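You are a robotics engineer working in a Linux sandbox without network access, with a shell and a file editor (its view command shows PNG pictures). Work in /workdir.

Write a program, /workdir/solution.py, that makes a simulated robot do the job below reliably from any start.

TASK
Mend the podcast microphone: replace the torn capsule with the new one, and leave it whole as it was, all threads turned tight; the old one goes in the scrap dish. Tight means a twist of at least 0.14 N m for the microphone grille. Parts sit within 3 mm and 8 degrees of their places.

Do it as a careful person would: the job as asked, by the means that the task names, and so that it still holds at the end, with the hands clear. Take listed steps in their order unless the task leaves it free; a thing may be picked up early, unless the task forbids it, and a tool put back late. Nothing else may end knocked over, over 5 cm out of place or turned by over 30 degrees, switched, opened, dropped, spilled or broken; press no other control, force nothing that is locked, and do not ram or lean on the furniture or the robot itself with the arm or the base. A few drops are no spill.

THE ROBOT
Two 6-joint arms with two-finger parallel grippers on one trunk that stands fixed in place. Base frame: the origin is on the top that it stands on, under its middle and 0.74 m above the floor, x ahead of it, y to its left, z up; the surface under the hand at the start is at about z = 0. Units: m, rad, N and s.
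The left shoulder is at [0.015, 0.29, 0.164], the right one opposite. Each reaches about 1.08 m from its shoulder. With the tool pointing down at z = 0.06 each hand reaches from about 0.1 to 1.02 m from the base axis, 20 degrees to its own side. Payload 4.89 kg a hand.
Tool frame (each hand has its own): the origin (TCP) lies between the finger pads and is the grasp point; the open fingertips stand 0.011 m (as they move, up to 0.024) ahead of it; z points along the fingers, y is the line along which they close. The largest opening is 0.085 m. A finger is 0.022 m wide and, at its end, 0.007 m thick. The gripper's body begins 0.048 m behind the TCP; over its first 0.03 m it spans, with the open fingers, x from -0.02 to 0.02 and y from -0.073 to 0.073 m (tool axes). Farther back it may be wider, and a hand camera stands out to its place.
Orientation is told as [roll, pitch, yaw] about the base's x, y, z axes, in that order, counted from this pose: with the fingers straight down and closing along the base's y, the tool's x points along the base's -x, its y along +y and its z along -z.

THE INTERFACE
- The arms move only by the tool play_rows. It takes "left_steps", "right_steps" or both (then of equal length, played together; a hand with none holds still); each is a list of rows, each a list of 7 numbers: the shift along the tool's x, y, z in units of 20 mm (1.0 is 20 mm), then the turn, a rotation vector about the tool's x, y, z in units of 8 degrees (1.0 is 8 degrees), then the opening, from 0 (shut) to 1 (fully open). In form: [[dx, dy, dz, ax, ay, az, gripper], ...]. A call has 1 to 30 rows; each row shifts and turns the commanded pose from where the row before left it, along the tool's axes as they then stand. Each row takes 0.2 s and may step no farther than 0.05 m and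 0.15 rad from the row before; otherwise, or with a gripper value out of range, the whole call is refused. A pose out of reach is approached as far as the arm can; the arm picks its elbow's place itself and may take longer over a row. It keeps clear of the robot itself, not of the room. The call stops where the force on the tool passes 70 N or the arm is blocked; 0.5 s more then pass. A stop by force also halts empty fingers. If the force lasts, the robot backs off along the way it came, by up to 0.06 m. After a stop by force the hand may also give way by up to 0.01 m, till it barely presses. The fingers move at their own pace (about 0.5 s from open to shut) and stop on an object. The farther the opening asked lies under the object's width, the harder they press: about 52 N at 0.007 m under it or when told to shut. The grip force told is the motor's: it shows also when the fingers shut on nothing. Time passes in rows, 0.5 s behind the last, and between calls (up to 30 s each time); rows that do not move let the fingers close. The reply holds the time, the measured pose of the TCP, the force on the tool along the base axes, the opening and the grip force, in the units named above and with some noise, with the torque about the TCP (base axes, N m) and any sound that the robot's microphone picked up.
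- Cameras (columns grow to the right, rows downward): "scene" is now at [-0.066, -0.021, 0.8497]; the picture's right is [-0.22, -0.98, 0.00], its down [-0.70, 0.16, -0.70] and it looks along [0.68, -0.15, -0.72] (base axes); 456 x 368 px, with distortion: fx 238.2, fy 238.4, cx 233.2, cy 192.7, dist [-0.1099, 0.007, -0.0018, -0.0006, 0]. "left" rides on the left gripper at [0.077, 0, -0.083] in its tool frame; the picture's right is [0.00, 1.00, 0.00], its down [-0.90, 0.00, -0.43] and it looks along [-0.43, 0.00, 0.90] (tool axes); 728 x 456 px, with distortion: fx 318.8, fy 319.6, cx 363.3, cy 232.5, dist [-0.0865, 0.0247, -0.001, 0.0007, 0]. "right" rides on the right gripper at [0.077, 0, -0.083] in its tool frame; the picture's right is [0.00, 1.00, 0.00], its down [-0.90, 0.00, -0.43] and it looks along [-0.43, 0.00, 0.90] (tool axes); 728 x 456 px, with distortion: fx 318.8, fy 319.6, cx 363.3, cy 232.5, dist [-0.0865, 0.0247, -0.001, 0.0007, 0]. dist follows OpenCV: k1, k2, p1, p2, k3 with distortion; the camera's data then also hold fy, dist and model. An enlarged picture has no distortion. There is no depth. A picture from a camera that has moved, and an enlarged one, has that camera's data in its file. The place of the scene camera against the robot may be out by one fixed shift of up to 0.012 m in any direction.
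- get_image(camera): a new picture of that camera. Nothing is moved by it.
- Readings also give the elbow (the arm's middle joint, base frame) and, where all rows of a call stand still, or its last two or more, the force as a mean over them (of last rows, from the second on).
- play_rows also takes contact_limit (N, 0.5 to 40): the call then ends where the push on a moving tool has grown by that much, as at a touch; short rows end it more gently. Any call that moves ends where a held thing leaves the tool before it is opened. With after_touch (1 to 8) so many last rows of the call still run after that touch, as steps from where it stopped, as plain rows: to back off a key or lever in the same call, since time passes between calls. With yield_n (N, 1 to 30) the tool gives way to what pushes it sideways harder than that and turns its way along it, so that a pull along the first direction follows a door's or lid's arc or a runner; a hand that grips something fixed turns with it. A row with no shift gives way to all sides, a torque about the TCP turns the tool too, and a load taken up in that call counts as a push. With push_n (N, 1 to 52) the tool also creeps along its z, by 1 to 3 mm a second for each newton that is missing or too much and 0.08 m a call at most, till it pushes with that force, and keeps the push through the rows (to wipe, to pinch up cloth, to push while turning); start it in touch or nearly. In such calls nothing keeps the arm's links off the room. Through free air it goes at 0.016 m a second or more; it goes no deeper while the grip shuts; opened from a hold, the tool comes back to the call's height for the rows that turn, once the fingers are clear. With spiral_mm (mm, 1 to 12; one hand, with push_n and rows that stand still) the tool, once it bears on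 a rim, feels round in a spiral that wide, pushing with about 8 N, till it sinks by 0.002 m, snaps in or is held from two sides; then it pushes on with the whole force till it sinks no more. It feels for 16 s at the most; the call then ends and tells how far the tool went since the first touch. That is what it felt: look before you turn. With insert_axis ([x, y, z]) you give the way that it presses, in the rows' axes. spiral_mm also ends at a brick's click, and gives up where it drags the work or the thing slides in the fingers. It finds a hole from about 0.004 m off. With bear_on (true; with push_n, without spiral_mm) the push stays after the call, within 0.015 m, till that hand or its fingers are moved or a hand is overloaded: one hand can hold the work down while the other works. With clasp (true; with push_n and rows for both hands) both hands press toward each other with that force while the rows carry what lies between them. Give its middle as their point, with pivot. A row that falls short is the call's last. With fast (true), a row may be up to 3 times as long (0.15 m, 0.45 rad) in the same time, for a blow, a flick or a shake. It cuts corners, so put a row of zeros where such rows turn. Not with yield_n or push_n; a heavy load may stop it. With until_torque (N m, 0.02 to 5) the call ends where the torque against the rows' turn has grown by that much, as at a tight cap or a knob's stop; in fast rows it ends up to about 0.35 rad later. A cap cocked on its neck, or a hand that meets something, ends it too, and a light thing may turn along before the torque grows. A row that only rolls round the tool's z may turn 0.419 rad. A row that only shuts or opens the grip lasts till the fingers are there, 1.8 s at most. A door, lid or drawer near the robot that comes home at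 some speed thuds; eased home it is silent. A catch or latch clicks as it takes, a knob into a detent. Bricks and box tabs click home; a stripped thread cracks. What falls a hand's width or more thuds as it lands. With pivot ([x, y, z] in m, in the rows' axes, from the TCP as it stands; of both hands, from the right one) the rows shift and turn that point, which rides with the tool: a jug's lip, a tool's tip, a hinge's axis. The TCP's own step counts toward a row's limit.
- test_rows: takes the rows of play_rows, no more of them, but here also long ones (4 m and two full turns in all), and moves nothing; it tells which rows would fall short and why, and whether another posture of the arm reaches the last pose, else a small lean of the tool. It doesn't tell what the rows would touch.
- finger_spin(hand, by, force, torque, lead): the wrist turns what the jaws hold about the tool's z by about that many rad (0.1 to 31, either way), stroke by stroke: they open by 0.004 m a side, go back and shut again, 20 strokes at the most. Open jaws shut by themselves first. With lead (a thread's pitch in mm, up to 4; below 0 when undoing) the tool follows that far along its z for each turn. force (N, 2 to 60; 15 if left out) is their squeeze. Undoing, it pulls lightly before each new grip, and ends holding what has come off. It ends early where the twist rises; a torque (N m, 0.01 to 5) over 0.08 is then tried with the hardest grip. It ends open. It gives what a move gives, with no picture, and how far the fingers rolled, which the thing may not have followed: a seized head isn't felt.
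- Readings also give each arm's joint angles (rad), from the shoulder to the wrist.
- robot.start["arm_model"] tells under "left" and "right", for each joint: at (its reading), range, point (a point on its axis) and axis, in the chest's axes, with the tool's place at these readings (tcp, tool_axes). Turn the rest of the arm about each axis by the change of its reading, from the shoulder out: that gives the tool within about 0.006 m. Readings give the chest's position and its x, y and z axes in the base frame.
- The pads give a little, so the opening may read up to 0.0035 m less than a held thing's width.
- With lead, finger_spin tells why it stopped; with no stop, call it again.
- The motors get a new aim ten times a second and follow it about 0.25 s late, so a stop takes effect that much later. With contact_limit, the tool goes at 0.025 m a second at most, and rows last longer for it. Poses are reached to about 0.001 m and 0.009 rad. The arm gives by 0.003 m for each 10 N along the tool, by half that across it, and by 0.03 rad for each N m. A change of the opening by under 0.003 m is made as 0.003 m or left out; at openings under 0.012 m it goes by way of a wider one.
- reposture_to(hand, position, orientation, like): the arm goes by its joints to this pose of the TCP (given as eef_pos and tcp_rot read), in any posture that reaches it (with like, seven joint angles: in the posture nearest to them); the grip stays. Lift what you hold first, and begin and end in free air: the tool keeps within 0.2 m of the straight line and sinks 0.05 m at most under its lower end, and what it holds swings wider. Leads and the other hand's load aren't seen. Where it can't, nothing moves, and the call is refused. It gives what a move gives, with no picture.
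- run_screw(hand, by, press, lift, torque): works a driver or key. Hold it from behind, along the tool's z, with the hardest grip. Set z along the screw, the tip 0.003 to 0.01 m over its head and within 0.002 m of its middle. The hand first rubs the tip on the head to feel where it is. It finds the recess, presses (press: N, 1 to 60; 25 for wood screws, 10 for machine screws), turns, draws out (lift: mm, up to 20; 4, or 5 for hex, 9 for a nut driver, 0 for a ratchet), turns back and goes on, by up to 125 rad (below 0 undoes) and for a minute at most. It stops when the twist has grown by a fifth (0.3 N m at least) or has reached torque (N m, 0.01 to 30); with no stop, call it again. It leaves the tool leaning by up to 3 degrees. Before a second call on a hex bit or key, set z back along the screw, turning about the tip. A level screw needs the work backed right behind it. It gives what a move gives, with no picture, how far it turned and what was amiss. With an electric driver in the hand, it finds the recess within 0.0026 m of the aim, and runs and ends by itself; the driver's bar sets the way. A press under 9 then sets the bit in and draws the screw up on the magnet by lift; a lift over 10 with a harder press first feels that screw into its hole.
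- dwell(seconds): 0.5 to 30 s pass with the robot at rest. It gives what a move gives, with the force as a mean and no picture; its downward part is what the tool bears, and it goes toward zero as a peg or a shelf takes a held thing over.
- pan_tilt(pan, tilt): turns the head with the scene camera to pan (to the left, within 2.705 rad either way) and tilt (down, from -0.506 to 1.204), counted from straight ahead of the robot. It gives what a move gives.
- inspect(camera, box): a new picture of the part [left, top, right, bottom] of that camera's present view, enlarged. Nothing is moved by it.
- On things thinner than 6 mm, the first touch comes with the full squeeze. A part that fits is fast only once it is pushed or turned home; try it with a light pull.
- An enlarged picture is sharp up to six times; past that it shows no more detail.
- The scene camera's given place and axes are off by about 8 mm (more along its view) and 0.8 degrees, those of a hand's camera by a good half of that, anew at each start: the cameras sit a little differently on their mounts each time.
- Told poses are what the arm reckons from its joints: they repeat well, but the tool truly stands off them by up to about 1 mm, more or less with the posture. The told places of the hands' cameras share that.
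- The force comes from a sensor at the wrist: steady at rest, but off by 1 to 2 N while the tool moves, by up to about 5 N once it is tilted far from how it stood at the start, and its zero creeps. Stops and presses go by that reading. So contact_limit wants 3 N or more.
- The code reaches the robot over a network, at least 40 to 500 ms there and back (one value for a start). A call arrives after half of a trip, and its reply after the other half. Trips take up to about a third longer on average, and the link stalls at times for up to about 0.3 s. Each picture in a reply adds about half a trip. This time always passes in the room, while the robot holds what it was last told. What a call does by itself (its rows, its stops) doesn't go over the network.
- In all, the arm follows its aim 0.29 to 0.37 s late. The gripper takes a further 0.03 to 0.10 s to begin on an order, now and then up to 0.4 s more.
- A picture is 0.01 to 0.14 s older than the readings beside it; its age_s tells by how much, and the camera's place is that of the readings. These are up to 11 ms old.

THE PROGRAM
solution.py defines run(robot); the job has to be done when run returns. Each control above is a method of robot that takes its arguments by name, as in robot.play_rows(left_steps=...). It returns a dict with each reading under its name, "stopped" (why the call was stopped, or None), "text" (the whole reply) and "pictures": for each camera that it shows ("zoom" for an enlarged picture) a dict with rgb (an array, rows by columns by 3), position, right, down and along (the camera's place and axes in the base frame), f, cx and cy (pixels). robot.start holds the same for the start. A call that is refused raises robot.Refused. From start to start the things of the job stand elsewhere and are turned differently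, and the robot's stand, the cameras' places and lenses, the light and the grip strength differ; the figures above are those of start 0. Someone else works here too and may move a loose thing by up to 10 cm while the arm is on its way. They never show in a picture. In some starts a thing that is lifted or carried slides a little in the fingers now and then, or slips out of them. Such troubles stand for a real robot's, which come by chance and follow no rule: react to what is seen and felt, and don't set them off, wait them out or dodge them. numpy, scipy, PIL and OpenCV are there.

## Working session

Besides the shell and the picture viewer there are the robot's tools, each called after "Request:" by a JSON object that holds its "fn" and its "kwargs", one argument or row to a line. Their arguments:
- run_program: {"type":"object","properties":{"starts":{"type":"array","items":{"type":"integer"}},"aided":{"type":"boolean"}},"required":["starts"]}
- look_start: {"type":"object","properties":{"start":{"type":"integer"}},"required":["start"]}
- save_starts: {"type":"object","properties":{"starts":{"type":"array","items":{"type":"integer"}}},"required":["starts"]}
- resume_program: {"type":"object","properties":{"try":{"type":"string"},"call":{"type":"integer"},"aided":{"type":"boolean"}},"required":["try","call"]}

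Start 0 reads:
time: 0.0
left_eef_pos: [0.4531, 0.1413, 0.3955]
left_tcp_rot: [0.0, 0.0, 0.0]
left_contact_force: [0.0, 0.2, 0.1]
left_torque: [-0.01, 0.0, 0.0]
left_gripper_width: 0.0851
left_gripper_force: 0.0
left_joint angles: [0.333, -0.061, 0.0, 1.506, 1.443, 1.571, 0.335]
left_elbow: [0.0332, 0.4221, 0.5878]
right_eef_pos: [0.5594, -0.2551, 0.352]
right_tcp_rot: [0.0, 0.0, 0.002]
right_contact_force: [0.2, -0.4, 0.0]
right_torque: [0.06, 0.01, 0.0]
right_gripper_width: 0.0851
right_gripper_force: 0.1
right_joint angles: [0.061, 0.04, 0.0, 1.518, 1.557, 1.571, 0.061]
right_elbow: [0.0761, -0.412, 0.5889]
chest position: [-0.0, 0.0002, 0.1639]
chest axes: [[1.0, 0.0, 0.0], [0.0, 1.0, 0.0], [0.0, 0.0, 1.0]]
head pan, tilt: [-0.22, 0.801]
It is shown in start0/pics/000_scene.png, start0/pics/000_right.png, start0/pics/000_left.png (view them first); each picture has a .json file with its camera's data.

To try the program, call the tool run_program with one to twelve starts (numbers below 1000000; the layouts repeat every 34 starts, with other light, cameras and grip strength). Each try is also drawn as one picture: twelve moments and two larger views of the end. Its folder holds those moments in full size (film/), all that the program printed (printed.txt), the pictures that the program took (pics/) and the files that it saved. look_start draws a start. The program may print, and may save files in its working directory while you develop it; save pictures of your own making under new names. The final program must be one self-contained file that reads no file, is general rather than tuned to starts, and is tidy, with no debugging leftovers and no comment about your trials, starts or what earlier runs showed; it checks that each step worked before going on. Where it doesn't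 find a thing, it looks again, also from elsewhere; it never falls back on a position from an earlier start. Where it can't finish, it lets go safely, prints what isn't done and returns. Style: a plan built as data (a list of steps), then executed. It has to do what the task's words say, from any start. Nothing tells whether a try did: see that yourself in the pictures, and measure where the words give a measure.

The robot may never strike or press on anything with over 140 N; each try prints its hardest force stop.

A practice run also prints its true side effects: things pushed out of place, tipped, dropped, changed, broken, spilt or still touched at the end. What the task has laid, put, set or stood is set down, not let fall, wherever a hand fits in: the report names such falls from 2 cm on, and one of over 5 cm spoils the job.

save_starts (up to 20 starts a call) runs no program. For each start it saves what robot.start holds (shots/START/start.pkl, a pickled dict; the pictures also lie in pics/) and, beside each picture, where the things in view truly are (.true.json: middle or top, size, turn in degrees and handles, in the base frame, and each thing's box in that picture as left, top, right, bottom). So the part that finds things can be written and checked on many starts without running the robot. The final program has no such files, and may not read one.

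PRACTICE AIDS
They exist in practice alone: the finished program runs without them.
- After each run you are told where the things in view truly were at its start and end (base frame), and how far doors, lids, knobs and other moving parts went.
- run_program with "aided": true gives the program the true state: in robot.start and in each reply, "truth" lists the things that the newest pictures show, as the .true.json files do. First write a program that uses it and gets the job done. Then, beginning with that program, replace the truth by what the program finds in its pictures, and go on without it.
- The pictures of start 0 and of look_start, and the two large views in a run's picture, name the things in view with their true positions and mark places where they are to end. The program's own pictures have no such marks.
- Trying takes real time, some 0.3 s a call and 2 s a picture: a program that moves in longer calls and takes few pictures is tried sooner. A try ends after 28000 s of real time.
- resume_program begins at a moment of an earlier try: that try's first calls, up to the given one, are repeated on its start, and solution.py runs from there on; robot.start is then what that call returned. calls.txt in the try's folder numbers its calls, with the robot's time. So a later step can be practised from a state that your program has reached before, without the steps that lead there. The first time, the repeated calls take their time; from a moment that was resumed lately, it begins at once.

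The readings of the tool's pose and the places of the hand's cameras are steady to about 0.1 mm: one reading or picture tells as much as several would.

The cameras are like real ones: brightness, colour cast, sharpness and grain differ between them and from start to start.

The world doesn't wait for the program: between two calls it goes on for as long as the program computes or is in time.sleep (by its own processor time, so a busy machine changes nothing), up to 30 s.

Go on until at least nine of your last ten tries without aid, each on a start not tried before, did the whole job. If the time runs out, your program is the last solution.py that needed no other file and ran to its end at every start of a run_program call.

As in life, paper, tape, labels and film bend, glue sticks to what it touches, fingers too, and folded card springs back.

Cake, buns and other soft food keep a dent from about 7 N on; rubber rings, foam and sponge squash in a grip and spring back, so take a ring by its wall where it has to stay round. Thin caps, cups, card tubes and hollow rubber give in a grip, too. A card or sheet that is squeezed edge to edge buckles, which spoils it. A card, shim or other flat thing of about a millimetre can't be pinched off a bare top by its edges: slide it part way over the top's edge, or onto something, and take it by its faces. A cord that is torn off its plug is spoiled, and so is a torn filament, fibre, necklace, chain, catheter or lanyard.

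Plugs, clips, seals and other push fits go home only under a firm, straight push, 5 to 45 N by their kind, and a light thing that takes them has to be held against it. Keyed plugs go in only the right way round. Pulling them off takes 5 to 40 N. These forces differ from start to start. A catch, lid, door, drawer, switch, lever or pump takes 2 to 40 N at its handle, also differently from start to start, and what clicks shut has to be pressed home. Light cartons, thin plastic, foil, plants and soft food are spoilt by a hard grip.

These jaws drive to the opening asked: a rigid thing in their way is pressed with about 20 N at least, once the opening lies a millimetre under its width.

```bash
cd /workdir; ls -laR . | head -50; cat start0/pics/*.json; nproc; free -g; python3 -c "import cv2, scipy, numpy; print(cv2.__version__, scipy.__version__, numpy.__version__)"
```

```text
.:
total 16
drwxr-xr-x  4 agent agent 4096 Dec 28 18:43 .
drwxr-xr-x 22 root  root  4096 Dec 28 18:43 ..
drwxr-xr-x  2 agent agent 4096 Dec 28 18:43 pics
drwxr-xr-x  3 agent agent 4096 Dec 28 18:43 start0

./pics:
total 8
drwxr-xr-x 2 agent agent 4096 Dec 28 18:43 .
drwxr-xr-x 4 agent agent 4096 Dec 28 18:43 ..

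./start0:
total 12
drwxr-xr-x 3 agent agent 4096 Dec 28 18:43 .
drwxr-xr-x 4 agent agent 4096 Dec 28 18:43 ..
drwxr-xr-x 2 agent agent 4096 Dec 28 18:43 pics

./start0/pics:
total 1148
drwxr-xr-x 2 agent agent   4096 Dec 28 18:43 .
drwxr-xr-x 3 agent agent   4096 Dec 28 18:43 ..
-rw-r--r-- 1 agent agent    275 Jan  1  1970 000_left.json
-rw-r--r-- 1 agent agent 406317 Jan  1  1970 000_left.png
-rw-r--r-- 1 agent agent    275 Jan  1  1970 000_right.json
-rw-r--r-- 1 agent agent 475946 Jan  1  1970 000_right.png
-rw-r--r-- 1 agent agent    275 Jan  1  1970 000_scene.json
-rw-r--r-- 1 agent agent 262171 Jan  1  1970 000_scene.png
{"position": [0.3766, 0.1417, 0.4795], "right": [-0.0006, 1.0, -0.0013], "down": [0.9035, 0.0011, 0.4286], "along": [0.4286, -0.0009, -0.9035], "f": 318.8, "cx": 363.3, "cy": 232.5, "fy": 319.6, "dist": [-0.0865, 0.0247, -0.001, 0.0007, 0], "model": "radial", "age_s": 0.029}{"position": [0.4829, -0.2548, 0.4351], "right": [-0.0011, 1.0, -0.0002], "down": [0.9034, 0.0011, 0.4289], "along": [0.4289, 0.0004, -0.9034], "f": 318.8, "cx": 363.3, "cy": 232.5, "fy": 319.6, "dist": [-0.0865, 0.0247, -0.001, 0.0007, 0], "model": "radial", "age_s": 0.033}{"position": [-0.066, -0.021, 0.8497], "right": [-0.218, -0.9759, 0.0], "down": [-0.7007, 0.1566, -0.696], "along": [0.6793, -0.1518, -0.718], "f": 238.2, "cx": 233.2, "cy": 192.7, "fy": 238.4, "dist": [-0.1099, 0.007, -0.0018, -0.0006, 0], "model": "radial", "age_s": 0.032}2
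               total        used        free      shared  buff/cache   available
Mem:               3           0           3           0           0           3
Swap:              0           0           0
4.12.0 1.16.1 2.3.5
```

View /workdir/start0/pics/000_scene.png

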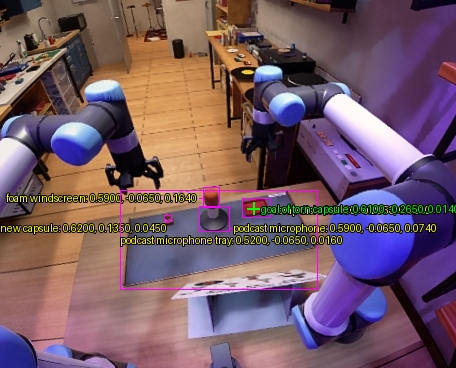

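View /workdir/start0/pics/000_right.png

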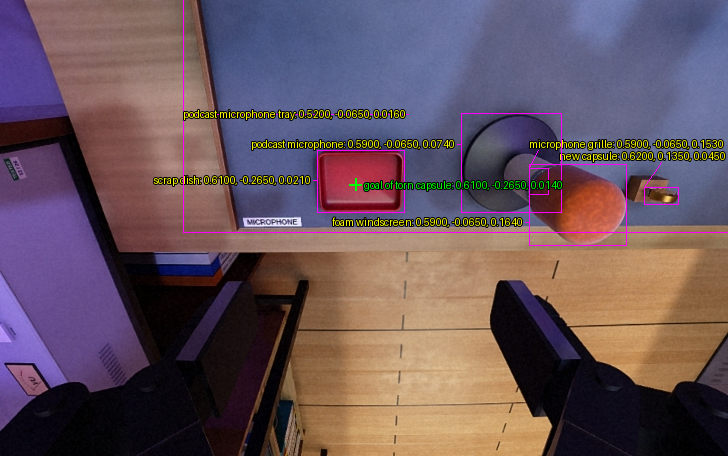

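View /workdir/start0/pics/000_left.png

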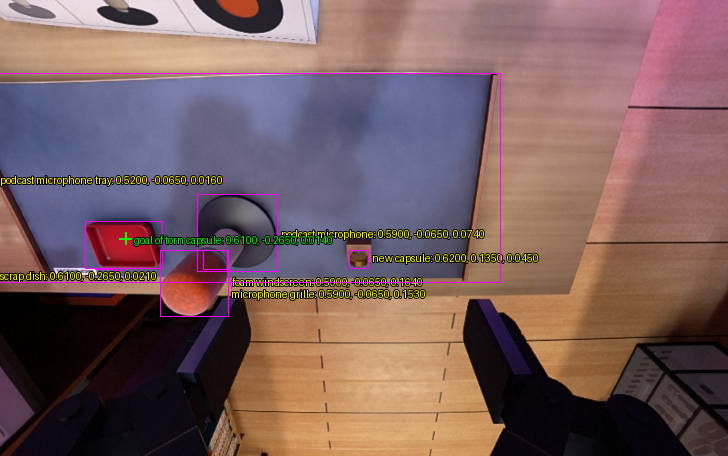

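Request:
{"fn": "save_starts", "kwargs": {
  "starts": [0,1,2,3,4,5,6,7,8,9,10,11,12,13,14,15,16,17,18,19]
}}

```text
shots/0: start.pkl, pics/000_scene.true.json, pics/000_right.true.json, pics/000_left.true.json
shots/1: start.pkl, pics/000_scene.true.json, pics/000_right.true.json, pics/000_left.true.json
shots/2: start.pkl, pics/000_scene.true.json, pics/000_right.true.json, pics/000_left.true.json
shots/3: start.pkl, pics/000_scene.true.json, pics/000_right.true.json, pics/000_left.true.json
shots/4: start.pkl, pics/000_scene.true.json, pics/000_right.true.json, pics/000_left.true.json
shots/5: start.pkl, pics/000_scene.true.json, pics/000_right.true.json, pics/000_left.true.json
shots/6: start.pkl, pics/000_scene.true.json, pics/000_right.true.json, pics/000_left.true.json
shots/7: start.pkl, pics/000_scene.true.json, pics/000_right.true.json, pics/000_left.true.json
shots/8: start.pkl, pics/000_scene.true.json, pics/000_right.true.json, pics/000_left.true.json
shots/9: start.pkl, pics/000_scene.true.json, pics/000_right.true.json, pics/000_left.true.json
shots/10: start.pkl, pics/000_scene.true.json, pics/000_right.true.json, pics/000_left.true.json
shots/11: start.pkl, pics/000_scene.true.json, pics/000_right.true.json, pics/000_left.true.json
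shots/12: start.pkl, pics/000_scene.true.json, pics/000_right.true.json, pics/000_left.true.json
shots/13: start.pkl, pics/000_scene.true.json, pics/000_right.true.json, pics/000_left.true.json
shots/14: start.pkl, pics/000_scene.true.json, pics/000_right.true.json, pics/000_left.true.json
shots/15: start.pkl, pics/000_scene.true.json, pics/000_right.true.json, pics/000_left.true.json
shots/16: start.pkl, pics/000_scene.true.json, pics/000_right.true.json, pics/000_left.true.json
shots/17: start.pkl, pics/000_scene.true.json, pics/000_right.true.json, pics/000_left.true.json
shots/18: start.pkl, pics/000_scene.true.json, pics/000_right.true.json, pics/000_left.true.json
shots/19: start.pkl, pics/000_scene.true.json, pics/000_right.true.json, pics/000_left.true.json
```

Request:
{"fn": "look_start", "kwargs": {
  "start": 1
}}

```text
time: 0.0
left_eef_pos: [0.529, 0.1876, 0.3458]
left_tcp_rot: [0.0, 0.0, 0.0]
left_contact_force: [0.0, 0.0, -0.2]
left_torque: [0.0, -0.01, 0.0]
left_gripper_width: 0.0851
left_gripper_force: 0.1
left_joint angles: [0.201, 0.033, 0.0, 1.539, 1.574, 1.571, 0.201]
left_elbow: [0.0721, 0.4101, 0.5889]
right_eef_pos: [0.5121, -0.2279, 0.3404]
right_tcp_rot: [0.0, 0.0, 0.0]
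right_contact_force: [-0.1, 0.1, -0.1]
right_torque: [-0.01, -0.01, 0.0]
right_gripper_width: 0.0851
right_gripper_force: 0.0
right_joint angles: [0.126, -0.045, 0.0, 1.632, 1.587, 1.571, 0.126]
right_elbow: [0.04, -0.415, 0.5892]
chest position: [-0.0, -0.0, 0.1638]
chest axes: [[1.0, 0.0, 0.0], [0.0, 1.0, 0.0], [0.0, 0.0, 1.0]]
head pan, tilt: [-0.038, 0.878]
pictures: runs/002_start1/pics/000_scene.png, runs/002_start1/pics/000_right.png, runs/002_start1/pics/000_left.png
```

```bash
cd /workdir; ls -R shots/0 runs; for c in scene right left; do echo; echo $c; cat shots/0/pics/000_$c.true.json; done; python3 -c "
import pickle
s=pickle.load(open('shots/0/start.pkl','rb'))
for k,v in s.items():
    if k=='pictures':
        for c,p in v.items(): print(c,{a:(b if a!='rgb' else b.shape) for a,b in p.items()})
    else: print(k,':',v)
"
```

```text
runs:
002_start1

runs/002_start1:
pics

runs/002_start1/pics:
000_left.json
000_left.png
000_right.json
000_right.png
000_scene.json
000_scene.png

shots/0:
pics
start.pkl

shots/0/pics:
000_left.json
000_left.png
000_left.true.json
000_right.json
000_right.png
000_right.true.json
000_scene.json
000_scene.png
000_scene.true.json

scene
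{"time_s": 0.0, "things": [{"name": "foam windscreen", "centre": [0.59, -0.065, 0.164], "size": [0.06, 0.06, 0.064], "yaw": 90.0, "tilt": 0, "foot_top_z": [0.132, 0.196], "box": [203, 187, 219, 207]}, {"name": "new capsule", "centre": [0.62, 0.135, 0.045], "size": [0.029, 0.012, 0.043], "yaw": 90.0, "tilt": 0, "foot_top_z": [0.023, 0.066], "box": [164, 215, 171, 221]}, {"name": "microphone grille", "centre": [0.59, -0.065, 0.153], "size": [0.048, 0.048, 0.066], "yaw": 90.0, "tilt": 0, "foot_top_z": [0.12, 0.186]}, {"name": "scrap dish", "top": [0.61, -0.265, 0.014], "size": [0.102, 0.072], "yaw": 90.0}, {"name": "scrap dish", "centre": [0.61, -0.265, 0.021], "size": [0.11, 0.08, 0.022], "yaw": 90.0, "tilt": 0, "foot_top_z": [0.01, 0.032], "box": [242, 198, 270, 217]}, {"name": "podcast microphone", "centre": [0.59, -0.065, 0.074], "size": [0.13, 0.13, 0.128], "yaw": 90.0, "tilt": 0, "foot_top_z": [0.01, 0.138], "box": [199, 206, 229, 231]}, {"name": "podcast microphone tray", "centre": [0.52, -0.065, 0.016], "size": [0.78, 0.33, 0.032], "yaw": 90.0, "tilt": 0, "foot_top_z": [0.0, 0.032], "box": [120, 190, 317, 289]}]}
right
{"time_s": 0.0, "things": [{"name": "foam windscreen", "centre": [0.59, -0.065, 0.164], "size": [0.06, 0.06, 0.064], "yaw": 90.0, "tilt": 0, "foot_top_z": [0.132, 0.196], "box": [529, 164, 626, 245]}, {"name": "new capsule", "centre": [0.62, 0.135, 0.045], "size": [0.029, 0.012, 0.043], "yaw": 90.0, "tilt": 0, "foot_top_z": [0.023, 0.066], "box": [644, 187, 678, 204]}, {"name": "microphone grille", "centre": [0.59, -0.065, 0.153], "size": [0.048, 0.048, 0.066], "yaw": 90.0, "tilt": 0, "foot_top_z": [0.12, 0.186], "box": [529, 168, 548, 194]}, {"name": "scrap dish", "top": [0.61, -0.265, 0.014], "size": [0.102, 0.072], "yaw": 90.0}, {"name": "scrap dish",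 "centre": [0.61, -0.265, 0.021], "size": [0.11, 0.08, 0.022], "yaw": 90.0, "tilt": 0, "foot_top_z": [0.01, 0.032], "box": [317, 150, 404, 212]}, {"name": "podcast microphone", "centre": [0.59, -0.065, 0.074], "size": [0.13, 0.13, 0.128], "yaw": 90.0, "tilt": 0, "foot_top_z": [0.01, 0.138], "box": [461, 113, 561, 212]}, {"name": "podcast microphone tray", "centre": [0.52, -0.065, 0.016], "size": [0.78, 0.33, 0.032], "yaw": 90.0, "tilt": 0, "foot_top_z": [0.0, 0.032], "box": [183, -4, 739, 232]}]}
left
{"time_s": 0.0, "things": [{"name": "foam windscreen", "centre": [0.59, -0.065, 0.164], "size": [0.06, 0.06, 0.064], "yaw": 90.0, "tilt": 0, "foot_top_z": [0.132, 0.196], "box": [160, 250, 228, 316]}, {"name": "new capsule", "centre": [0.62, 0.135, 0.045], "size": [0.029, 0.012, 0.043], "yaw": 90.0, "tilt": 0, "foot_top_z": [0.023, 0.066], "box": [349, 250, 368, 268]}, {"name": "microphone grille", "centre": [0.59, -0.065, 0.153], "size": [0.048, 0.048, 0.066], "yaw": 90.0, "tilt": 0, "foot_top_z": [0.12, 0.186], "box": [203, 250, 227, 269]}, {"name": "scrap dish", "top": [0.61, -0.265, 0.014], "size": [0.102, 0.072], "yaw": 90.0}, {"name": "scrap dish", "centre": [0.61, -0.265, 0.021], "size": [0.11, 0.08, 0.022], "yaw": 90.0, "tilt": 0, "foot_top_z": [0.01, 0.032], "box": [85, 221, 162, 268]}, {"name": "podcast microphone", "centre": [0.59, -0.065, 0.074], "size": [0.13, 0.13, 0.128], "yaw": 90.0, "tilt": 0, "foot_top_z": [0.01, 0.138], "box": [197, 194, 277, 271]}, {"name": "podcast microphone tray", "centre": [0.52, -0.065, 0.016], "size": [0.78, 0.33, 0.032], "yaw": 90.0, "tilt": 0, "foot_top_z": [0.0, 0.032], "box": [-8, 73, 500, 282]}]}stopped : None
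text : time: 0.0
left_eef_pos: [0.4531, 0.1413, 0.3955]
left_tcp_rot: [0.0, 0.0, 0.0]
left_contact_force: [0.0, 0.2, 0.1]
left_torque: [-0.01, 0.0, 0.0]
left_gripper_width: 0.0851
left_gripper_force: 0.0
left_joint angles: [0.333, -0.061, 0.0, 1.506, 1.443, 1.571, 0.335]
left_elbow: [0.0332, 0.4221, 0.5878]
right_eef_pos: [0.5594, -0.2551, 0.352]
right_tcp_rot: [0.0, 0.0, 0.002]
right_contact_force: [0.2, -0.4, 0.0]
right_torque: [0.06, 0.01, 0.0]
right_gripper_width: 0.0851
right_gripper_force: 0.1
right_joint angles: [0.061, 0.04, 0.0, 1.518, 1.557, 1.571, 0.061]
right_elbow: [0.0761, -0.412, 0.5889]
chest position: [-0.0, 0.0002, 0.1639]
chest axes: [[1.0, 0.0, 0.0], [0.0, 1.0, 0.0], [0.0, 0.0, 1.0]]
head pan, tilt: [-0.22, 0.801]
time : 0.0
left_eef_pos : [0.4531, 0.1413, 0.3955]
left_tcp_rot : [0.0, 0.0, 0.0]
left_contact_force : [0.0, 0.2, 0.1]
left_torque : [-0.01, 0.0, 0.0]
left_gripper_width : 0.0851
left_gripper_force : 0.0
left_joint angles : [0.333, -0.061, 0.0, 1.506, 1.443, 1.571, 0.335]
left_elbow : [0.0332, 0.4221, 0.5878]
right_eef_pos : [0.5594, -0.2551, 0.352]
right_tcp_rot : [0.0, 0.0, 0.002]
right_contact_force : [0.2, -0.4, 0.0]
right_torque : [0.06, 0.01, 0.0]
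right_gripper_width : 0.0851
right_gripper_force : 0.1
right_joint angles : [0.061, 0.04, 0.0, 1.518, 1.557, 1.571, 0.061]
right_elbow : [0.0761, -0.412, 0.5889]
chest position : [-0.0, 0.0002, 0.1639]
chest axes : [[1.0, 0.0, 0.0], [0.0, 1.0, 0.0], [0.0, 0.0, 1.0]]
head pan, tilt : [-0.22, 0.801]
scene {'position': array([-0.066 , -0.021 ,  0.8497]), 'right': array([-0.218 , -0.9759,  0.    ]), 'down': array([-0.7007,  0.1566, -0.696 ]), 'along': array([ 0.6793, -0.1518, -0.718 ]), 'f': 238.2, 'cx': 233.2, 'cy': 192.7, 'fy': 238.4, 'dist': array([-0.1099,  0.007 , -0.0018, -0.0006,  0.    ]), 'model': 'radial', 'age_s': 0.032, 'rgb': (368, 456, 3)}
right {'position': array([ 0.4829, -0.2548,  0.4351]), 'right': array([-1.1e-03,  1.0e+00, -2.0e-04]), 'down': array([0.9034, 0.0011, 0.4289]), 'along': array([ 4.289e-01,  4.000e-04, -9.034e-01]), 'f': 318.8, 'cx': 363.3, 'cy': 232.5, 'fy': 319.6, 'dist': array([-0.0865,  0.0247, -0.001 ,  0.0007,  0.    ]), 'model': 'radial', 'age_s': 0.033, 'rgb': (456, 728, 3)}
left {'position': array([0.3766, 0.1417, 0.4795]), 'right': array([-6.0e-04,  1.0e+00, -1.3e-03]), 'down': array([0.9035, 0.0011, 0.4286]), 'along': array([ 4.286e-01, -9.000e-04, -9.035e-01]), 'f': 318.8, 'cx': 363.3, 'cy': 232.5, 'fy': 319.6, 'dist': array([-0.0865,  0.0247, -0.001 ,  0.0007,  0.    ]), 'model': 'radial', 'age_s': 0.029, 'rgb': (456, 728, 3)}
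arm_model : {'left': {'at': [0.33423, -0.06109, 0.00017, 1.50552, 1.44409, 1.56992, 0.33458], 'range': [[-2.96706, 2.96706], [-1.65806, 1.95477], [0.0, 0.0], [0.03491, 2.86234], [-1.15192, 4.76475], [-2.96706, 2.96706], [-3.05433, 3.05433]], 'point': [[0.06, 0.42, 0.0], [0.0147, 0.2896, 0.0], [0.0147, 0.2896, 0.0], [0.0332, 0.4219, 0.4242], [0.4006, 0.2943, 0.4736], [0.3589, 0.1744, 0.4736], [0.4533, 0.1415, 0.3736]], 'axis': [[0.0, 0.0, -1.0], [0.328, 0.9447, 0.0], [0.0, 0.0, 0.0], [0.328, 0.9447, 0.0], [-0.328, -0.9447, 0.0], [0.9447, -0.328, -0.0004], [0.0006, 0.0006, 1.0]], 'slides': [False, False, False, False, False, False, False], 'tcp': [0.4532, 0.1414, 0.2315], 'tool_axes': [[-1.0, -0.0004, 0.0006], [-0.0004, 1.0, -0.0006], [-0.0006, -0.0006, -1.0]]}, 'right': {'at': [0.06109, 0.03927, 0.0, 1.51774, 1.55666, 1.57045, 0.06021], 'range': [[-2.96706, 2.96706], [-1.65806, 1.95477], [0.0, 0.0], [0.03491, 2.86234], [-1.15192, 4.76475], [-2.96706, 2.96706], [-3.05433, 3.05433]], 'point': [[0.06, -0.42, 0.0], [0.0516, -0.2823, 0.0], [0.0516, -0.2823, 0.0], [0.0762, -0.412, 0.4247], [0.4675, -0.3881, 0.4301], [0.4597, -0.2613, 0.4301], [0.5595, -0.2551, 0.33]], 'axis': [[0.0, 0.0, 1.0], [-0.0611, 0.9981, 0.0], [0.0, 0.0, 0.0], [-0.0611, 0.9981, 0.0], [0.0611, -0.9981, 0.0], [-0.9981, -0.0611, 0.0004], [-0.0004, 0.0003, -1.0]], 'slides': [False, False, False, False, False, False, False], 'tcp': [0.5594, -0.2551, 0.188], 'tool_axes': [[-1.0, -0.0009, 0.0004], [-0.0009, 1.0, 0.0003], [-0.0004, 0.0003, -1.0]]}}
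```

View /workdir/runs/002_start1/pics/000_scene.png

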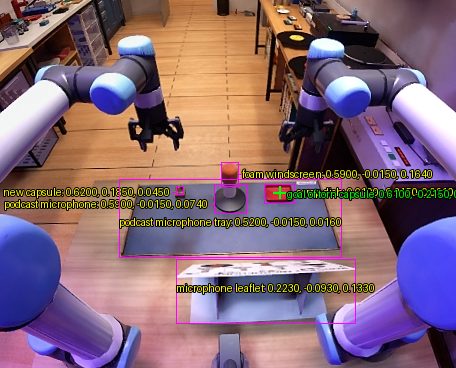

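Request:
{"fn": "save_starts", "kwargs": {
  "starts": [20,21,22,23,24,25,26,27,28,29,30,31,32,33]
}}

```text
shots/20: start.pkl, pics/000_scene.true.json, pics/000_right.true.json, pics/000_left.true.json
shots/21: start.pkl, pics/000_scene.true.json, pics/000_right.true.json, pics/000_left.true.json
shots/22: start.pkl, pics/000_scene.true.json, pics/000_right.true.json, pics/000_left.true.json
shots/23: start.pkl, pics/000_scene.true.json, pics/000_right.true.json, pics/000_left.true.json
shots/24: start.pkl, pics/000_scene.true.json, pics/000_right.true.json, pics/000_left.true.json
shots/25: start.pkl, pics/000_scene.true.json, pics/000_right.true.json, pics/000_left.true.json
shots/26: start.pkl, pics/000_scene.true.json, pics/000_right.true.json, pics/000_left.true.json
shots/27: start.pkl, pics/000_scene.true.json, pics/000_right.true.json, pics/000_left.true.json
shots/28: start.pkl, pics/000_scene.true.json, pics/000_right.true.json, pics/000_left.true.json
shots/29: start.pkl, pics/000_scene.true.json, pics/000_right.true.json, pics/000_left.true.json
shots/30: start.pkl, pics/000_scene.true.json, pics/000_right.true.json, pics/000_left.true.json
shots/31: start.pkl, pics/000_scene.true.json, pics/000_right.true.json, pics/000_left.true.json
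shots/32: start.pkl, pics/000_scene.true.json, pics/000_right.true.json, pics/000_left.true.json
shots/33: start.pkl, pics/000_scene.true.json, pics/000_right.true.json, pics/000_left.true.json
```

```bash
cd /workdir; python3 -c "
import json,pickle
for s in range(34):
    d={}
    for c in ['scene','left','right']:
        for t in json.load(open(f'shots/{s}/pics/000_{c}.true.json'))['things']:
            if 'centre' in t: d[t['name']]=t
    st=pickle.load(open(f'shots/{s}/start.pkl','rb'))
    print(s, st['left_eef_pos'], st['right_eef_pos'], st['head pan, tilt'], st['chest position'])
    for k,t in sorted(d.items()): print('    ',k,t['centre'],t['size'],t['yaw'],t['tilt'])
" | head -150
```

```text
0 [0.4531, 0.1413, 0.3955] [0.5594, -0.2551, 0.352] [-0.22, 0.801] [-0.0, 0.0002, 0.1639]
     foam windscreen [0.59, -0.065, 0.164] [0.06, 0.06, 0.064] 90.0 0
     microphone grille [0.59, -0.065, 0.153] [0.048, 0.048, 0.066] 90.0 0
     new capsule [0.62, 0.135, 0.045] [0.029, 0.012, 0.043] 90.0 0
     podcast microphone [0.59, -0.065, 0.074] [0.13, 0.13, 0.128] 90.0 0
     podcast microphone tray [0.52, -0.065, 0.016] [0.78, 0.33, 0.032] 90.0 0
     scrap dish [0.61, -0.265, 0.021] [0.11, 0.08, 0.022] 90.0 0
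1 [0.529, 0.1876, 0.3458] [0.5121, -0.2279, 0.3404] [-0.038, 0.878] [-0.0, -0.0, 0.1638]
     foam windscreen [0.59, -0.015, 0.164] [0.06, 0.06, 0.064] 90.0 0
     microphone grille [0.59, -0.015, 0.153] [0.048, 0.048, 0.066] 90.0 0
     microphone leaflet [0.223, -0.093, 0.133] [0.42, 0.193, 0.265] 90.0 0
     new capsule [0.62, 0.185, 0.045] [0.029, 0.012, 0.043] 90.0 0
     podcast microphone [0.59, -0.015, 0.074] [0.13, 0.13, 0.128] 90.0 0
     podcast microphone tray [0.52, -0.015, 0.016] [0.78, 0.33, 0.032] 90.0 0
     scrap dish [0.61, -0.215, 0.021] [0.11, 0.08, 0.022] 90.0 0
2 [0.5142, 0.2241, 0.4071] [0.4459, -0.1636, 0.4316] [-0.117, 0.838] [-0.0001, 0.0001, 0.164]
     foam windscreen [0.59, -0.015, 0.164] [0.06, 0.06, 0.064] 90.0 0
     microphone grille [0.59, -0.015, 0.153] [0.048, 0.048, 0.066] 90.0 0
     microphone leaflet [0.205, -0.073, 0.133] [0.42, 0.193, 0.265] 99.0 0
     new capsule [0.62, 0.185, 0.045] [0.029, 0.012, 0.043] 90.0 0
     podcast microphone [0.59, -0.015, 0.074] [0.13, 0.13, 0.128] 90.0 0
     scrap dish [0.61, -0.215, 0.021] [0.11, 0.08, 0.022] 90.0 0
3 [0.5064, 0.2412, 0.3349] [0.5075, -0.2394, 0.4174] [-0.01, 0.834] [-0.0, 0.0002, 0.1641]
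     foam windscreen [0.59, -0.015, 0.164] [0.06, 0.06, 0.064] 90.0 0
     microphone grille [0.59, -0.015, 0.153] [0.048, 0.048, 0.066] 90.0 0
     new capsule [0.62, 0.185, 0.045] [0.029, 0.012, 0.043] 90.0 0
     podcast microphone [0.59, -0.015, 0.074] [0.13, 0.13, 0.128] 90.0 0
     podcast microphone tray [0.52, -0.015, 0.016] [0.78, 0.33, 0.032] 90.0 0
     scrap dish [0.61, -0.215, 0.021] [0.11, 0.08, 0.022] 90.0 0
4 [0.5113, 0.2316, 0.4065] [0.495, -0.2634, 0.394] [-0.005, 0.838] [0.0001, -0.0001, 0.164]
     foam windscreen [0.59, -0.015, 0.164] [0.06, 0.06, 0.064] 90.0 0
     microphone grille [0.59, -0.015, 0.153] [0.048, 0.048, 0.066] 90.0 0
     new capsule [0.62, 0.185, 0.045] [0.029, 0.012, 0.043] 90.0 0
     podcast microphone [0.59, -0.015, 0.074] [0.13, 0.13, 0.128] 90.0 0
     scrap dish [0.61, -0.215, 0.021] [0.11, 0.08, 0.022] 90.0 0
5 [0.6047, 0.2236, 0.3475] [0.5009, -0.253, 0.3742] [-0.073, 0.84] [0.0001, -0.0, 0.1643]
     foam windscreen [0.59, -0.015, 0.164] [0.06, 0.06, 0.064] 90.0 0
     microphone grille [0.59, -0.015, 0.153] [0.048, 0.048, 0.066] 90.0 0
     new capsule [0.62, 0.185, 0.045] [0.029, 0.012, 0.043] 90.0 0
     podcast microphone [0.59, -0.015, 0.074] [0.13, 0.13, 0.128] 90.0 0
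     podcast microphone tray [0.52, -0.015, 0.016] [0.78, 0.33, 0.032] 90.0 0
     scrap dish [0.61, -0.215, 0.021] [0.11, 0.08, 0.022] 90.0 0
6 [0.4558, 0.1323, 0.3975] [0.3085, -0.2357, 0.4083] [-0.171, 0.827] [-0.0, -0.0001, 0.164]
     foam windscreen [0.59, -0.115, 0.164] [0.06, 0.06, 0.064] 90.0 0
     microphone grille [0.59, -0.115, 0.153] [0.048, 0.048, 0.066] 90.0 0
     microphone leaflet [0.194, -0.111, 0.133] [0.42, 0.193, 0.265] 81.0 0
     new capsule [0.62, 0.085, 0.045] [0.029, 0.012, 0.043] 90.0 0
     podcast microphone [0.59, -0.115, 0.074] [0.13, 0.13, 0.128] 90.0 0
7 [0.5399, 0.2851, 0.3496] [0.5313, -0.18, 0.3958] [0.106, 0.892] [0.0, -0.0, 0.164]
     foam windscreen [0.59, 0.035, 0.164] [0.06, 0.06, 0.064] 90.0 0
     microphone grille [0.59, 0.035, 0.153] [0.048, 0.048, 0.066] 90.0 0
     new capsule [0.62, 0.235, 0.045] [0.029, 0.012, 0.043] 90.0 0
     podcast microphone [0.59, 0.035, 0.074] [0.13, 0.13, 0.128] 90.0 0
     podcast microphone tray [0.52, 0.035, 0.016] [0.78, 0.33, 0.032] 90.0 0
     scrap dish [0.61, -0.165, 0.021] [0.11, 0.08, 0.022] 90.0 0
8 [0.5367, 0.1631, 0.331] [0.574, -0.2895, 0.3494] [-0.269, 0.848] [-0.0001, 0.0, 0.1642]
     foam windscreen [0.59, -0.015, 0.164] [0.06, 0.06, 0.064] 90.0 0
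     microphone grille [0.59, -0.015, 0.153] [0.048, 0.048, 0.066] 90.0 0
     new capsule [0.62, 0.185, 0.045] [0.029, 0.012, 0.043] 90.0 0
     podcast microphone [0.59, -0.015, 0.074] [0.13, 0.13, 0.128] 90.0 0
     podcast microphone tray [0.52, -0.015, 0.016] [0.78, 0.33, 0.032] 90.0 0Traceback (most recent call last):
  File "<string>", line 10, in <module>
    for k,t in sorted(d.items()): print('    ',k,t['centre'],t['size'],t['yaw'],t['tilt'])
                                                             ~^^^^^^^^
KeyError: 'size'
```

```bash
cd /workdir; python3 -c "
import json,pickle
for s in range(34):
    d={}
    for c in ['scene','left','right']:
        for t in json.load(open(f'shots/{s}/pics/000_{c}.true.json'))['things']:
            if 'centre' in t: d[t['name']]=t
    st=pickle.load(open(f'shots/{s}/start.pkl','rb'))
    out=[]
    for k in ['podcast microphone','new capsule','scrap dish','podcast microphone tray','microphone leaflet']:
        if k in d: out.append(f\"{k[:3]+k[-3:]}{d[k]['centre'][:2]}y{d[k].get('yaw')}\")
    print(s,' '.join(out), [ (k,d[k]) for k in d if k not in ['podcast microphone','new capsule','scrap dish','podcast microphone tray','microphone leaflet','foam windscreen','microphone grille']])
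"
python3 -c "
from PIL import Image
W,H=456,368
im=Image.new('RGB',(W*4,H*3))
for i in range(12):
    im.paste(Image.open(f'/workdir/shots/{i}/pics/000_scene.png'),(W*(i%4),H*(i//4)))
im.save('/tmp/m.png')
"
```

```text
0 podone[0.59, -0.065]y90.0 newule[0.62, 0.135]y90.0 scrish[0.61, -0.265]y90.0 podray[0.52, -0.065]y90.0 []
1 podone[0.59, -0.015]y90.0 newule[0.62, 0.185]y90.0 scrish[0.61, -0.215]y90.0 podray[0.52, -0.015]y90.0 miclet[0.223, -0.093]y90.0 []
2 podone[0.59, -0.015]y90.0 newule[0.62, 0.185]y90.0 scrish[0.61, -0.215]y90.0 miclet[0.205, -0.073]y99.0 []
3 podone[0.59, -0.015]y90.0 newule[0.62, 0.185]y90.0 scrish[0.61, -0.215]y90.0 podray[0.52, -0.015]y90.0 []
4 podone[0.59, -0.015]y90.0 newule[0.62, 0.185]y90.0 scrish[0.61, -0.215]y90.0 []
5 podone[0.59, -0.015]y90.0 newule[0.62, 0.185]y90.0 scrish[0.61, -0.215]y90.0 podray[0.52, -0.015]y90.0 []
6 podone[0.59, -0.115]y90.0 newule[0.62, 0.085]y90.0 miclet[0.194, -0.111]y81.0 []
7 podone[0.59, 0.035]y90.0 newule[0.62, 0.235]y90.0 scrish[0.61, -0.165]y90.0 podray[0.52, 0.035]y90.0 []
8 podone[0.59, -0.015]y90.0 newule[0.62, 0.185]y90.0 scrish[0.61, -0.215]y90.0 podray[0.52, -0.015]y90.0 [('reel deck zero button', {'name': 'reel deck zero button', 'centre': [0.592, -0.675, 0.154], 'handles': [[0.592, -0.675, 0.156]], 'moves': 'slides', 'axis': [0.0, 0.0, -1.0], 'now': -0.0, 'shut_open': [0.0, 0.002], 'box': [-8, 196, 1, 213]}), ('reel deck stop button', {'name': 'reel deck stop button', 'centre': [0.634, -0.675, 0.154], 'handles': [[0.634, -0.675, 0.156]], 'moves': 'slides', 'axis': [0.0, 0.0, -1.0], 'now': -0.0, 'shut_open': [0.0, 0.002], 'box': [-8, 223, 21, 250]}), ('reel deck play button', {'name': 'reel deck play button', 'centre': [0.676, -0.675, 0.154], 'handles': [[0.676, -0.675, 0.156]], 'moves': 'slides',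 'axis': [0.0, 0.0, -1.0], 'now': -0.0, 'shut_open': [0.0, 0.002], 'box': [3, 257, 39, 282]})]
9 podone[0.59, -0.015]y90.0 newule[0.62, 0.185]y90.0 scrish[0.61, -0.215]y90.0 podray[0.52, -0.015]y90.0 []
10 podone[0.59, -0.015]y90.0 newule[0.62, 0.185]y90.0 scrish[0.61, -0.215]y90.0 podray[0.52, -0.015]y90.0 []
11 podone[0.59, 0.035]y90.0 newule[0.62, 0.235]y90.0 scrish[0.61, -0.165]y90.0 podray[0.52, 0.035]y90.0 []
12 podone[0.59, 0.035]y90.0 newule[0.62, 0.235]y90.0 scrish[0.61, -0.165]y90.0 podray[0.52, 0.035]y90.0 []
13 podone[0.59, -0.015]y90.0 newule[0.62, 0.185]y90.0 scrish[0.61, -0.215]y90.0 podray[0.52, -0.015]y90.0 []
14 podone[0.54, -0.065]y90.0 newule[0.57, 0.135]y90.0 scrish[0.56, -0.265]y90.0 podray[0.47, -0.065]y90.0 miclet[0.175, -0.01]y93.0 []
15 podone[0.59, -0.015]y90.0 newule[0.62, 0.185]y90.0 scrish[0.61, -0.215]y90.0 podray[0.52, -0.015]y90.0 []
16 podone[0.59, -0.065]y90.0 newule[0.62, 0.135]y90.0 scrish[0.61, -0.265]y90.0 podray[0.52, -0.065]y90.0 miclet[0.194, -0.138]y89.0 []
17 podone[0.54, -0.065]y90.0 newule[0.57, 0.135]y90.0 scrish[0.56, -0.265]y90.0 podray[0.47, -0.065]y90.0 miclet[0.178, -0.096]y86.0 []
18 podone[0.59, -0.065]y90.0 newule[0.62, 0.135]y90.0 scrish[0.61, -0.265]y90.0 []
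19 podone[0.59, -0.015]y90.0 newule[0.62, 0.185]y90.0 scrish[0.61, -0.215]y90.0 podray[0.52, -0.015]y90.0 []
20 podone[0.54, -0.065]y90.0 newule[0.57, 0.135]y90.0 scrish[0.56, -0.265]y90.0 podray[0.47, -0.065]y90.0 []
21 podone[0.59, -0.015]y90.0 newule[0.62, 0.185]y90.0 scrish[0.61, -0.215]y90.0 podray[0.52, -0.015]y90.0 []
22 podone[0.59, -0.015]y90.0 newule[0.62, 0.185]y90.0 scrish[0.61, -0.215]y90.0 podray[0.52, -0.015]y90.0 []
23 podone[0.59, -0.065]y90.0 newule[0.62, 0.135]y90.0 scrish[0.61, -0.265]y90.0 podray[0.52, -0.065]y90.0 miclet[0.182, -0.11]y83.0 []
24 podone[0.54, -0.065]y90.0 newule[0.57, 0.135]y90.0 scrish[0.56, -0.265]y90.0 podray[0.47, -0.065]y90.0 miclet[0.182, 0.019]y91.0 []
25 podone[0.59, 0.035]y90.0 newule[0.62, 0.235]y90.0 scrish[0.61, -0.165]y90.0 podray[0.52, 0.035]y90.0 []
26 podone[0.59, -0.015]y90.0 newule[0.62, 0.185]y90.0 scrish[0.61, -0.215]y90.0 miclet[0.217, -0.106]y93.0 []
27 podone[0.59, -0.115]y90.0 newule[0.62, 0.085]y90.0 scrish[0.61, -0.315]y90.0 podray[0.52, -0.115]y90.0 miclet[0.197, -0.125]y99.0 []
28 podone[0.59, -0.065]y90.0 newule[0.62, 0.135]y90.0 scrish[0.61, -0.265]y90.0 podray[0.52, -0.065]y90.0 miclet[0.192, -0.129]y98.0 []
29 podone[0.59, -0.015]y90.0 newule[0.62, 0.185]y90.0 scrish[0.61, -0.215]y90.0 podray[0.52, -0.015]y90.0 miclet[0.197, -0.129]y86.0 []
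30 podone[0.59, -0.015]y90.0 newule[0.62, 0.185]y90.0 scrish[0.61, -0.215]y90.0 podray[0.52, -0.015]y90.0 miclet[0.199, -0.065]y97.0 []
31 podone[0.59, -0.115]y90.0 newule[0.62, 0.085]y90.0 scrish[0.61, -0.315]y90.0 podray[0.52, -0.115]y90.0 miclet[0.239, -0.202]y91.0 []
32 podone[0.59, -0.015]y90.0 newule[0.62, 0.185]y90.0 scrish[0.61, -0.215]y90.0 podray[0.52, -0.015]y90.0 miclet[0.211, -0.138]y88.0 [('reel deck zero button', {'name': 'reel deck zero button', 'centre': [0.592, -0.675, 0.154], 'handles': [[0.592, -0.675, 0.156]], 'moves': 'slides', 'axis': [0.0, 0.0, -1.0], 'now': -0.0, 'shut_open': [0.0, 0.002], 'box': [-8, 241, 25, 267]}), ('reel deck stop button', {'name': 'reel deck stop button', 'centre': [0.634, -0.675, 0.154], 'handles': [[0.634, -0.675, 0.156]], 'moves': 'slides', 'axis': [0.0, 0.0, -1.0], 'now': -0.0, 'shut_open': [0.0, 0.002], 'box': [7, 275, 42, 299]})]
33 podone[0.59, -0.015]y90.0 newule[0.62, 0.185]y90.0 scrish[0.61, -0.215]y90.0 podray[0.52, -0.015]y90.0 []
```

View /tmp/m.png

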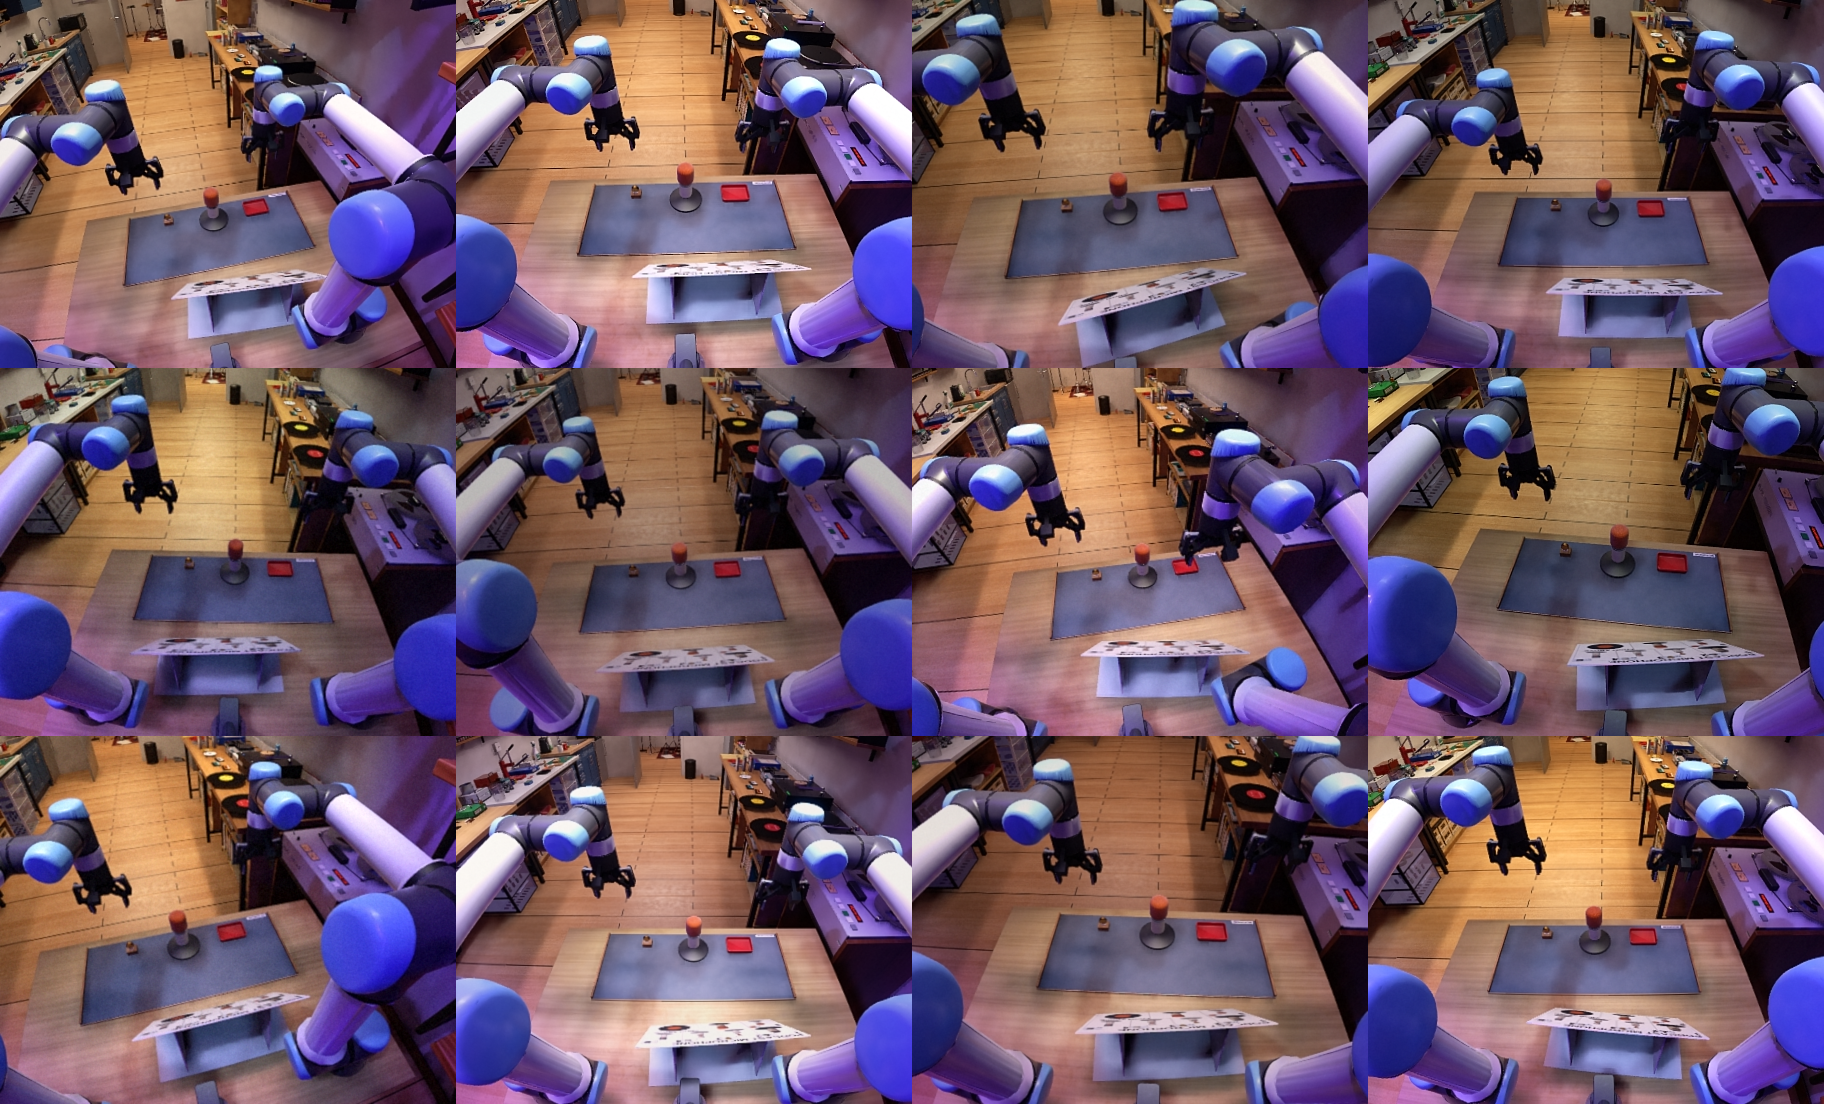

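```bash
mkdir -p /workdir/dev; cd /workdir; cat > dev/lib0.py <<'EOF'
import numpy as np, cv2
from scipy.spatial.transform import Rotation as Rot
R0 = np.diag([-1.0, 1.0, -1.0])
def rpy(r, p, y): return Rot.from_euler('xyz', [r, p, y]).as_matrix() @ R0
def D(a): return np.radians(a)
class Bot:
    def __init__(s, robot):
        s.r = robot; s.last = robot.start
        s.grip = {h: min(1.0, robot.start[h + '_gripper_width'] / 0.085) for h in ('left', 'right')}
    def call(s, name, **k):
        o = getattr(s.r, name)(**k)
        if 'left_eef_pos' in o: s.last = o
        return o
    def pos(s, h): return np.array(s.last[h + '_eef_pos'])
    def rot(s, h): return rpy(*s.last[h + '_tcp_rot'])
    def show(s, h, tag=''):
        o = s.last
        print(tag, 't', o['time'], h, o[h + '_eef_pos'], o[h + '_tcp_rot'], 'F', o[h + '_contact_force'], 'T', o[h + '_torque'], 'w', o[h + '_gripper_width'], 'g', o[h + '_gripper_force'], 'stop', o['stopped'])
    def rows(s, h, p, R, g, step=0.04, turn=0.14):
        p0, Ra = s.pos(h), s.rot(h)
        rv = Rot.from_matrix(Ra.T @ R).as_rotvec()
        n = max(1, int(np.ceil(max(np.linalg.norm(p - p0) / step, np.linalg.norm(rv) / turn))))
        out = []
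        for i in range(n):
            Ri = Ra @ Rot.from_rotvec(rv * i / n).as_matrix()
            out.append([*(Ri.T @ (p - p0) / n / 0.02), *(rv / n / D(8)), g])
        return [[float(x) for x in r] for r in out]
    def move(s, h, p=None, R=None, g=None, step=0.04, turn=0.14, **k):
        p = s.pos(h) if p is None else np.array(p, float)
        R = s.rot(h) if R is None else R
        if g is not None: s.grip[h] = g
        rows = s.rows(h, p, R, s.grip[h], step, turn)
        while rows:
            o = s.call('play_rows', **{h + '_steps': rows[:30]}, **k)
            rows = rows[30:]
            if o['stopped']: break
        return o
    def setgrip(s, h, w, n=3):
        s.grip[h] = w / 0.085
        return s.call('play_rows', **{h + '_steps': [[0, 0, 0, 0, 0, 0, s.grip[h]]] * n})
EOF
cat > dev/e1.py <<'EOF'
def run(robot):
    b = Bot(robot)
    o = b.move('right', [0.5, -0.40, 0.35]); b.show('right'); print(o['text']); print(o.keys(), o['pictures'].keys())
    b.move('left', [0.45, -0.06, 0.36], rpy(0, 0, D(-90))); b.show('left')
    b.move('left', [0.42, -0.08, 0.33], Rot.from_euler('y', D(25)).as_matrix() @ rpy(0, 0, D(-170))); b.show('left')
    print(b.last['left_joint angles'])
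    o = b.call('get_image', camera='left'); print(o['text'])
    o = b.call('inspect', camera='left', box=[100, 0, 630, 330]); print(o['text'])
    for box in ([150,0,370,140],[350,0,570,140],[150,120,370,260],[350,120,570,260]):
        o = b.call('inspect', camera='left', box=box)
    print({k:(v if k!='rgb' else v.shape) for k,v in o['pictures']['zoom'].items()})
    b.move('left', [0.45, 0.10, 0.36], rpy(0, 0, D(-90))); b.show('left')
    b.move('left', [0.60, 0.185, 0.15], rpy(0, 0, 0)); b.show('left')
    o = b.call('get_image', camera='left')
    o = b.call('inspect', camera='left', box=[284, 170, 444, 290])
    b.move('left', [0.52, 0.185, 0.08], rpy(0, D(-40), 0)); b.show('left')
    o = b.call('get_image', camera='left')
    o = b.call('inspect', camera='left', box=[264, 170, 464, 330])
    b.move('left', [0.56, 0.08, 0.17], Rot.from_euler('z', D(-60)).as_matrix() @ rpy(0, D(-40), 0)); b.show('left')
    o = b.call('get_image', camera='left')
EOF
cat dev/lib0.py dev/e1.py > solution.py
```

```text
(no output)
```

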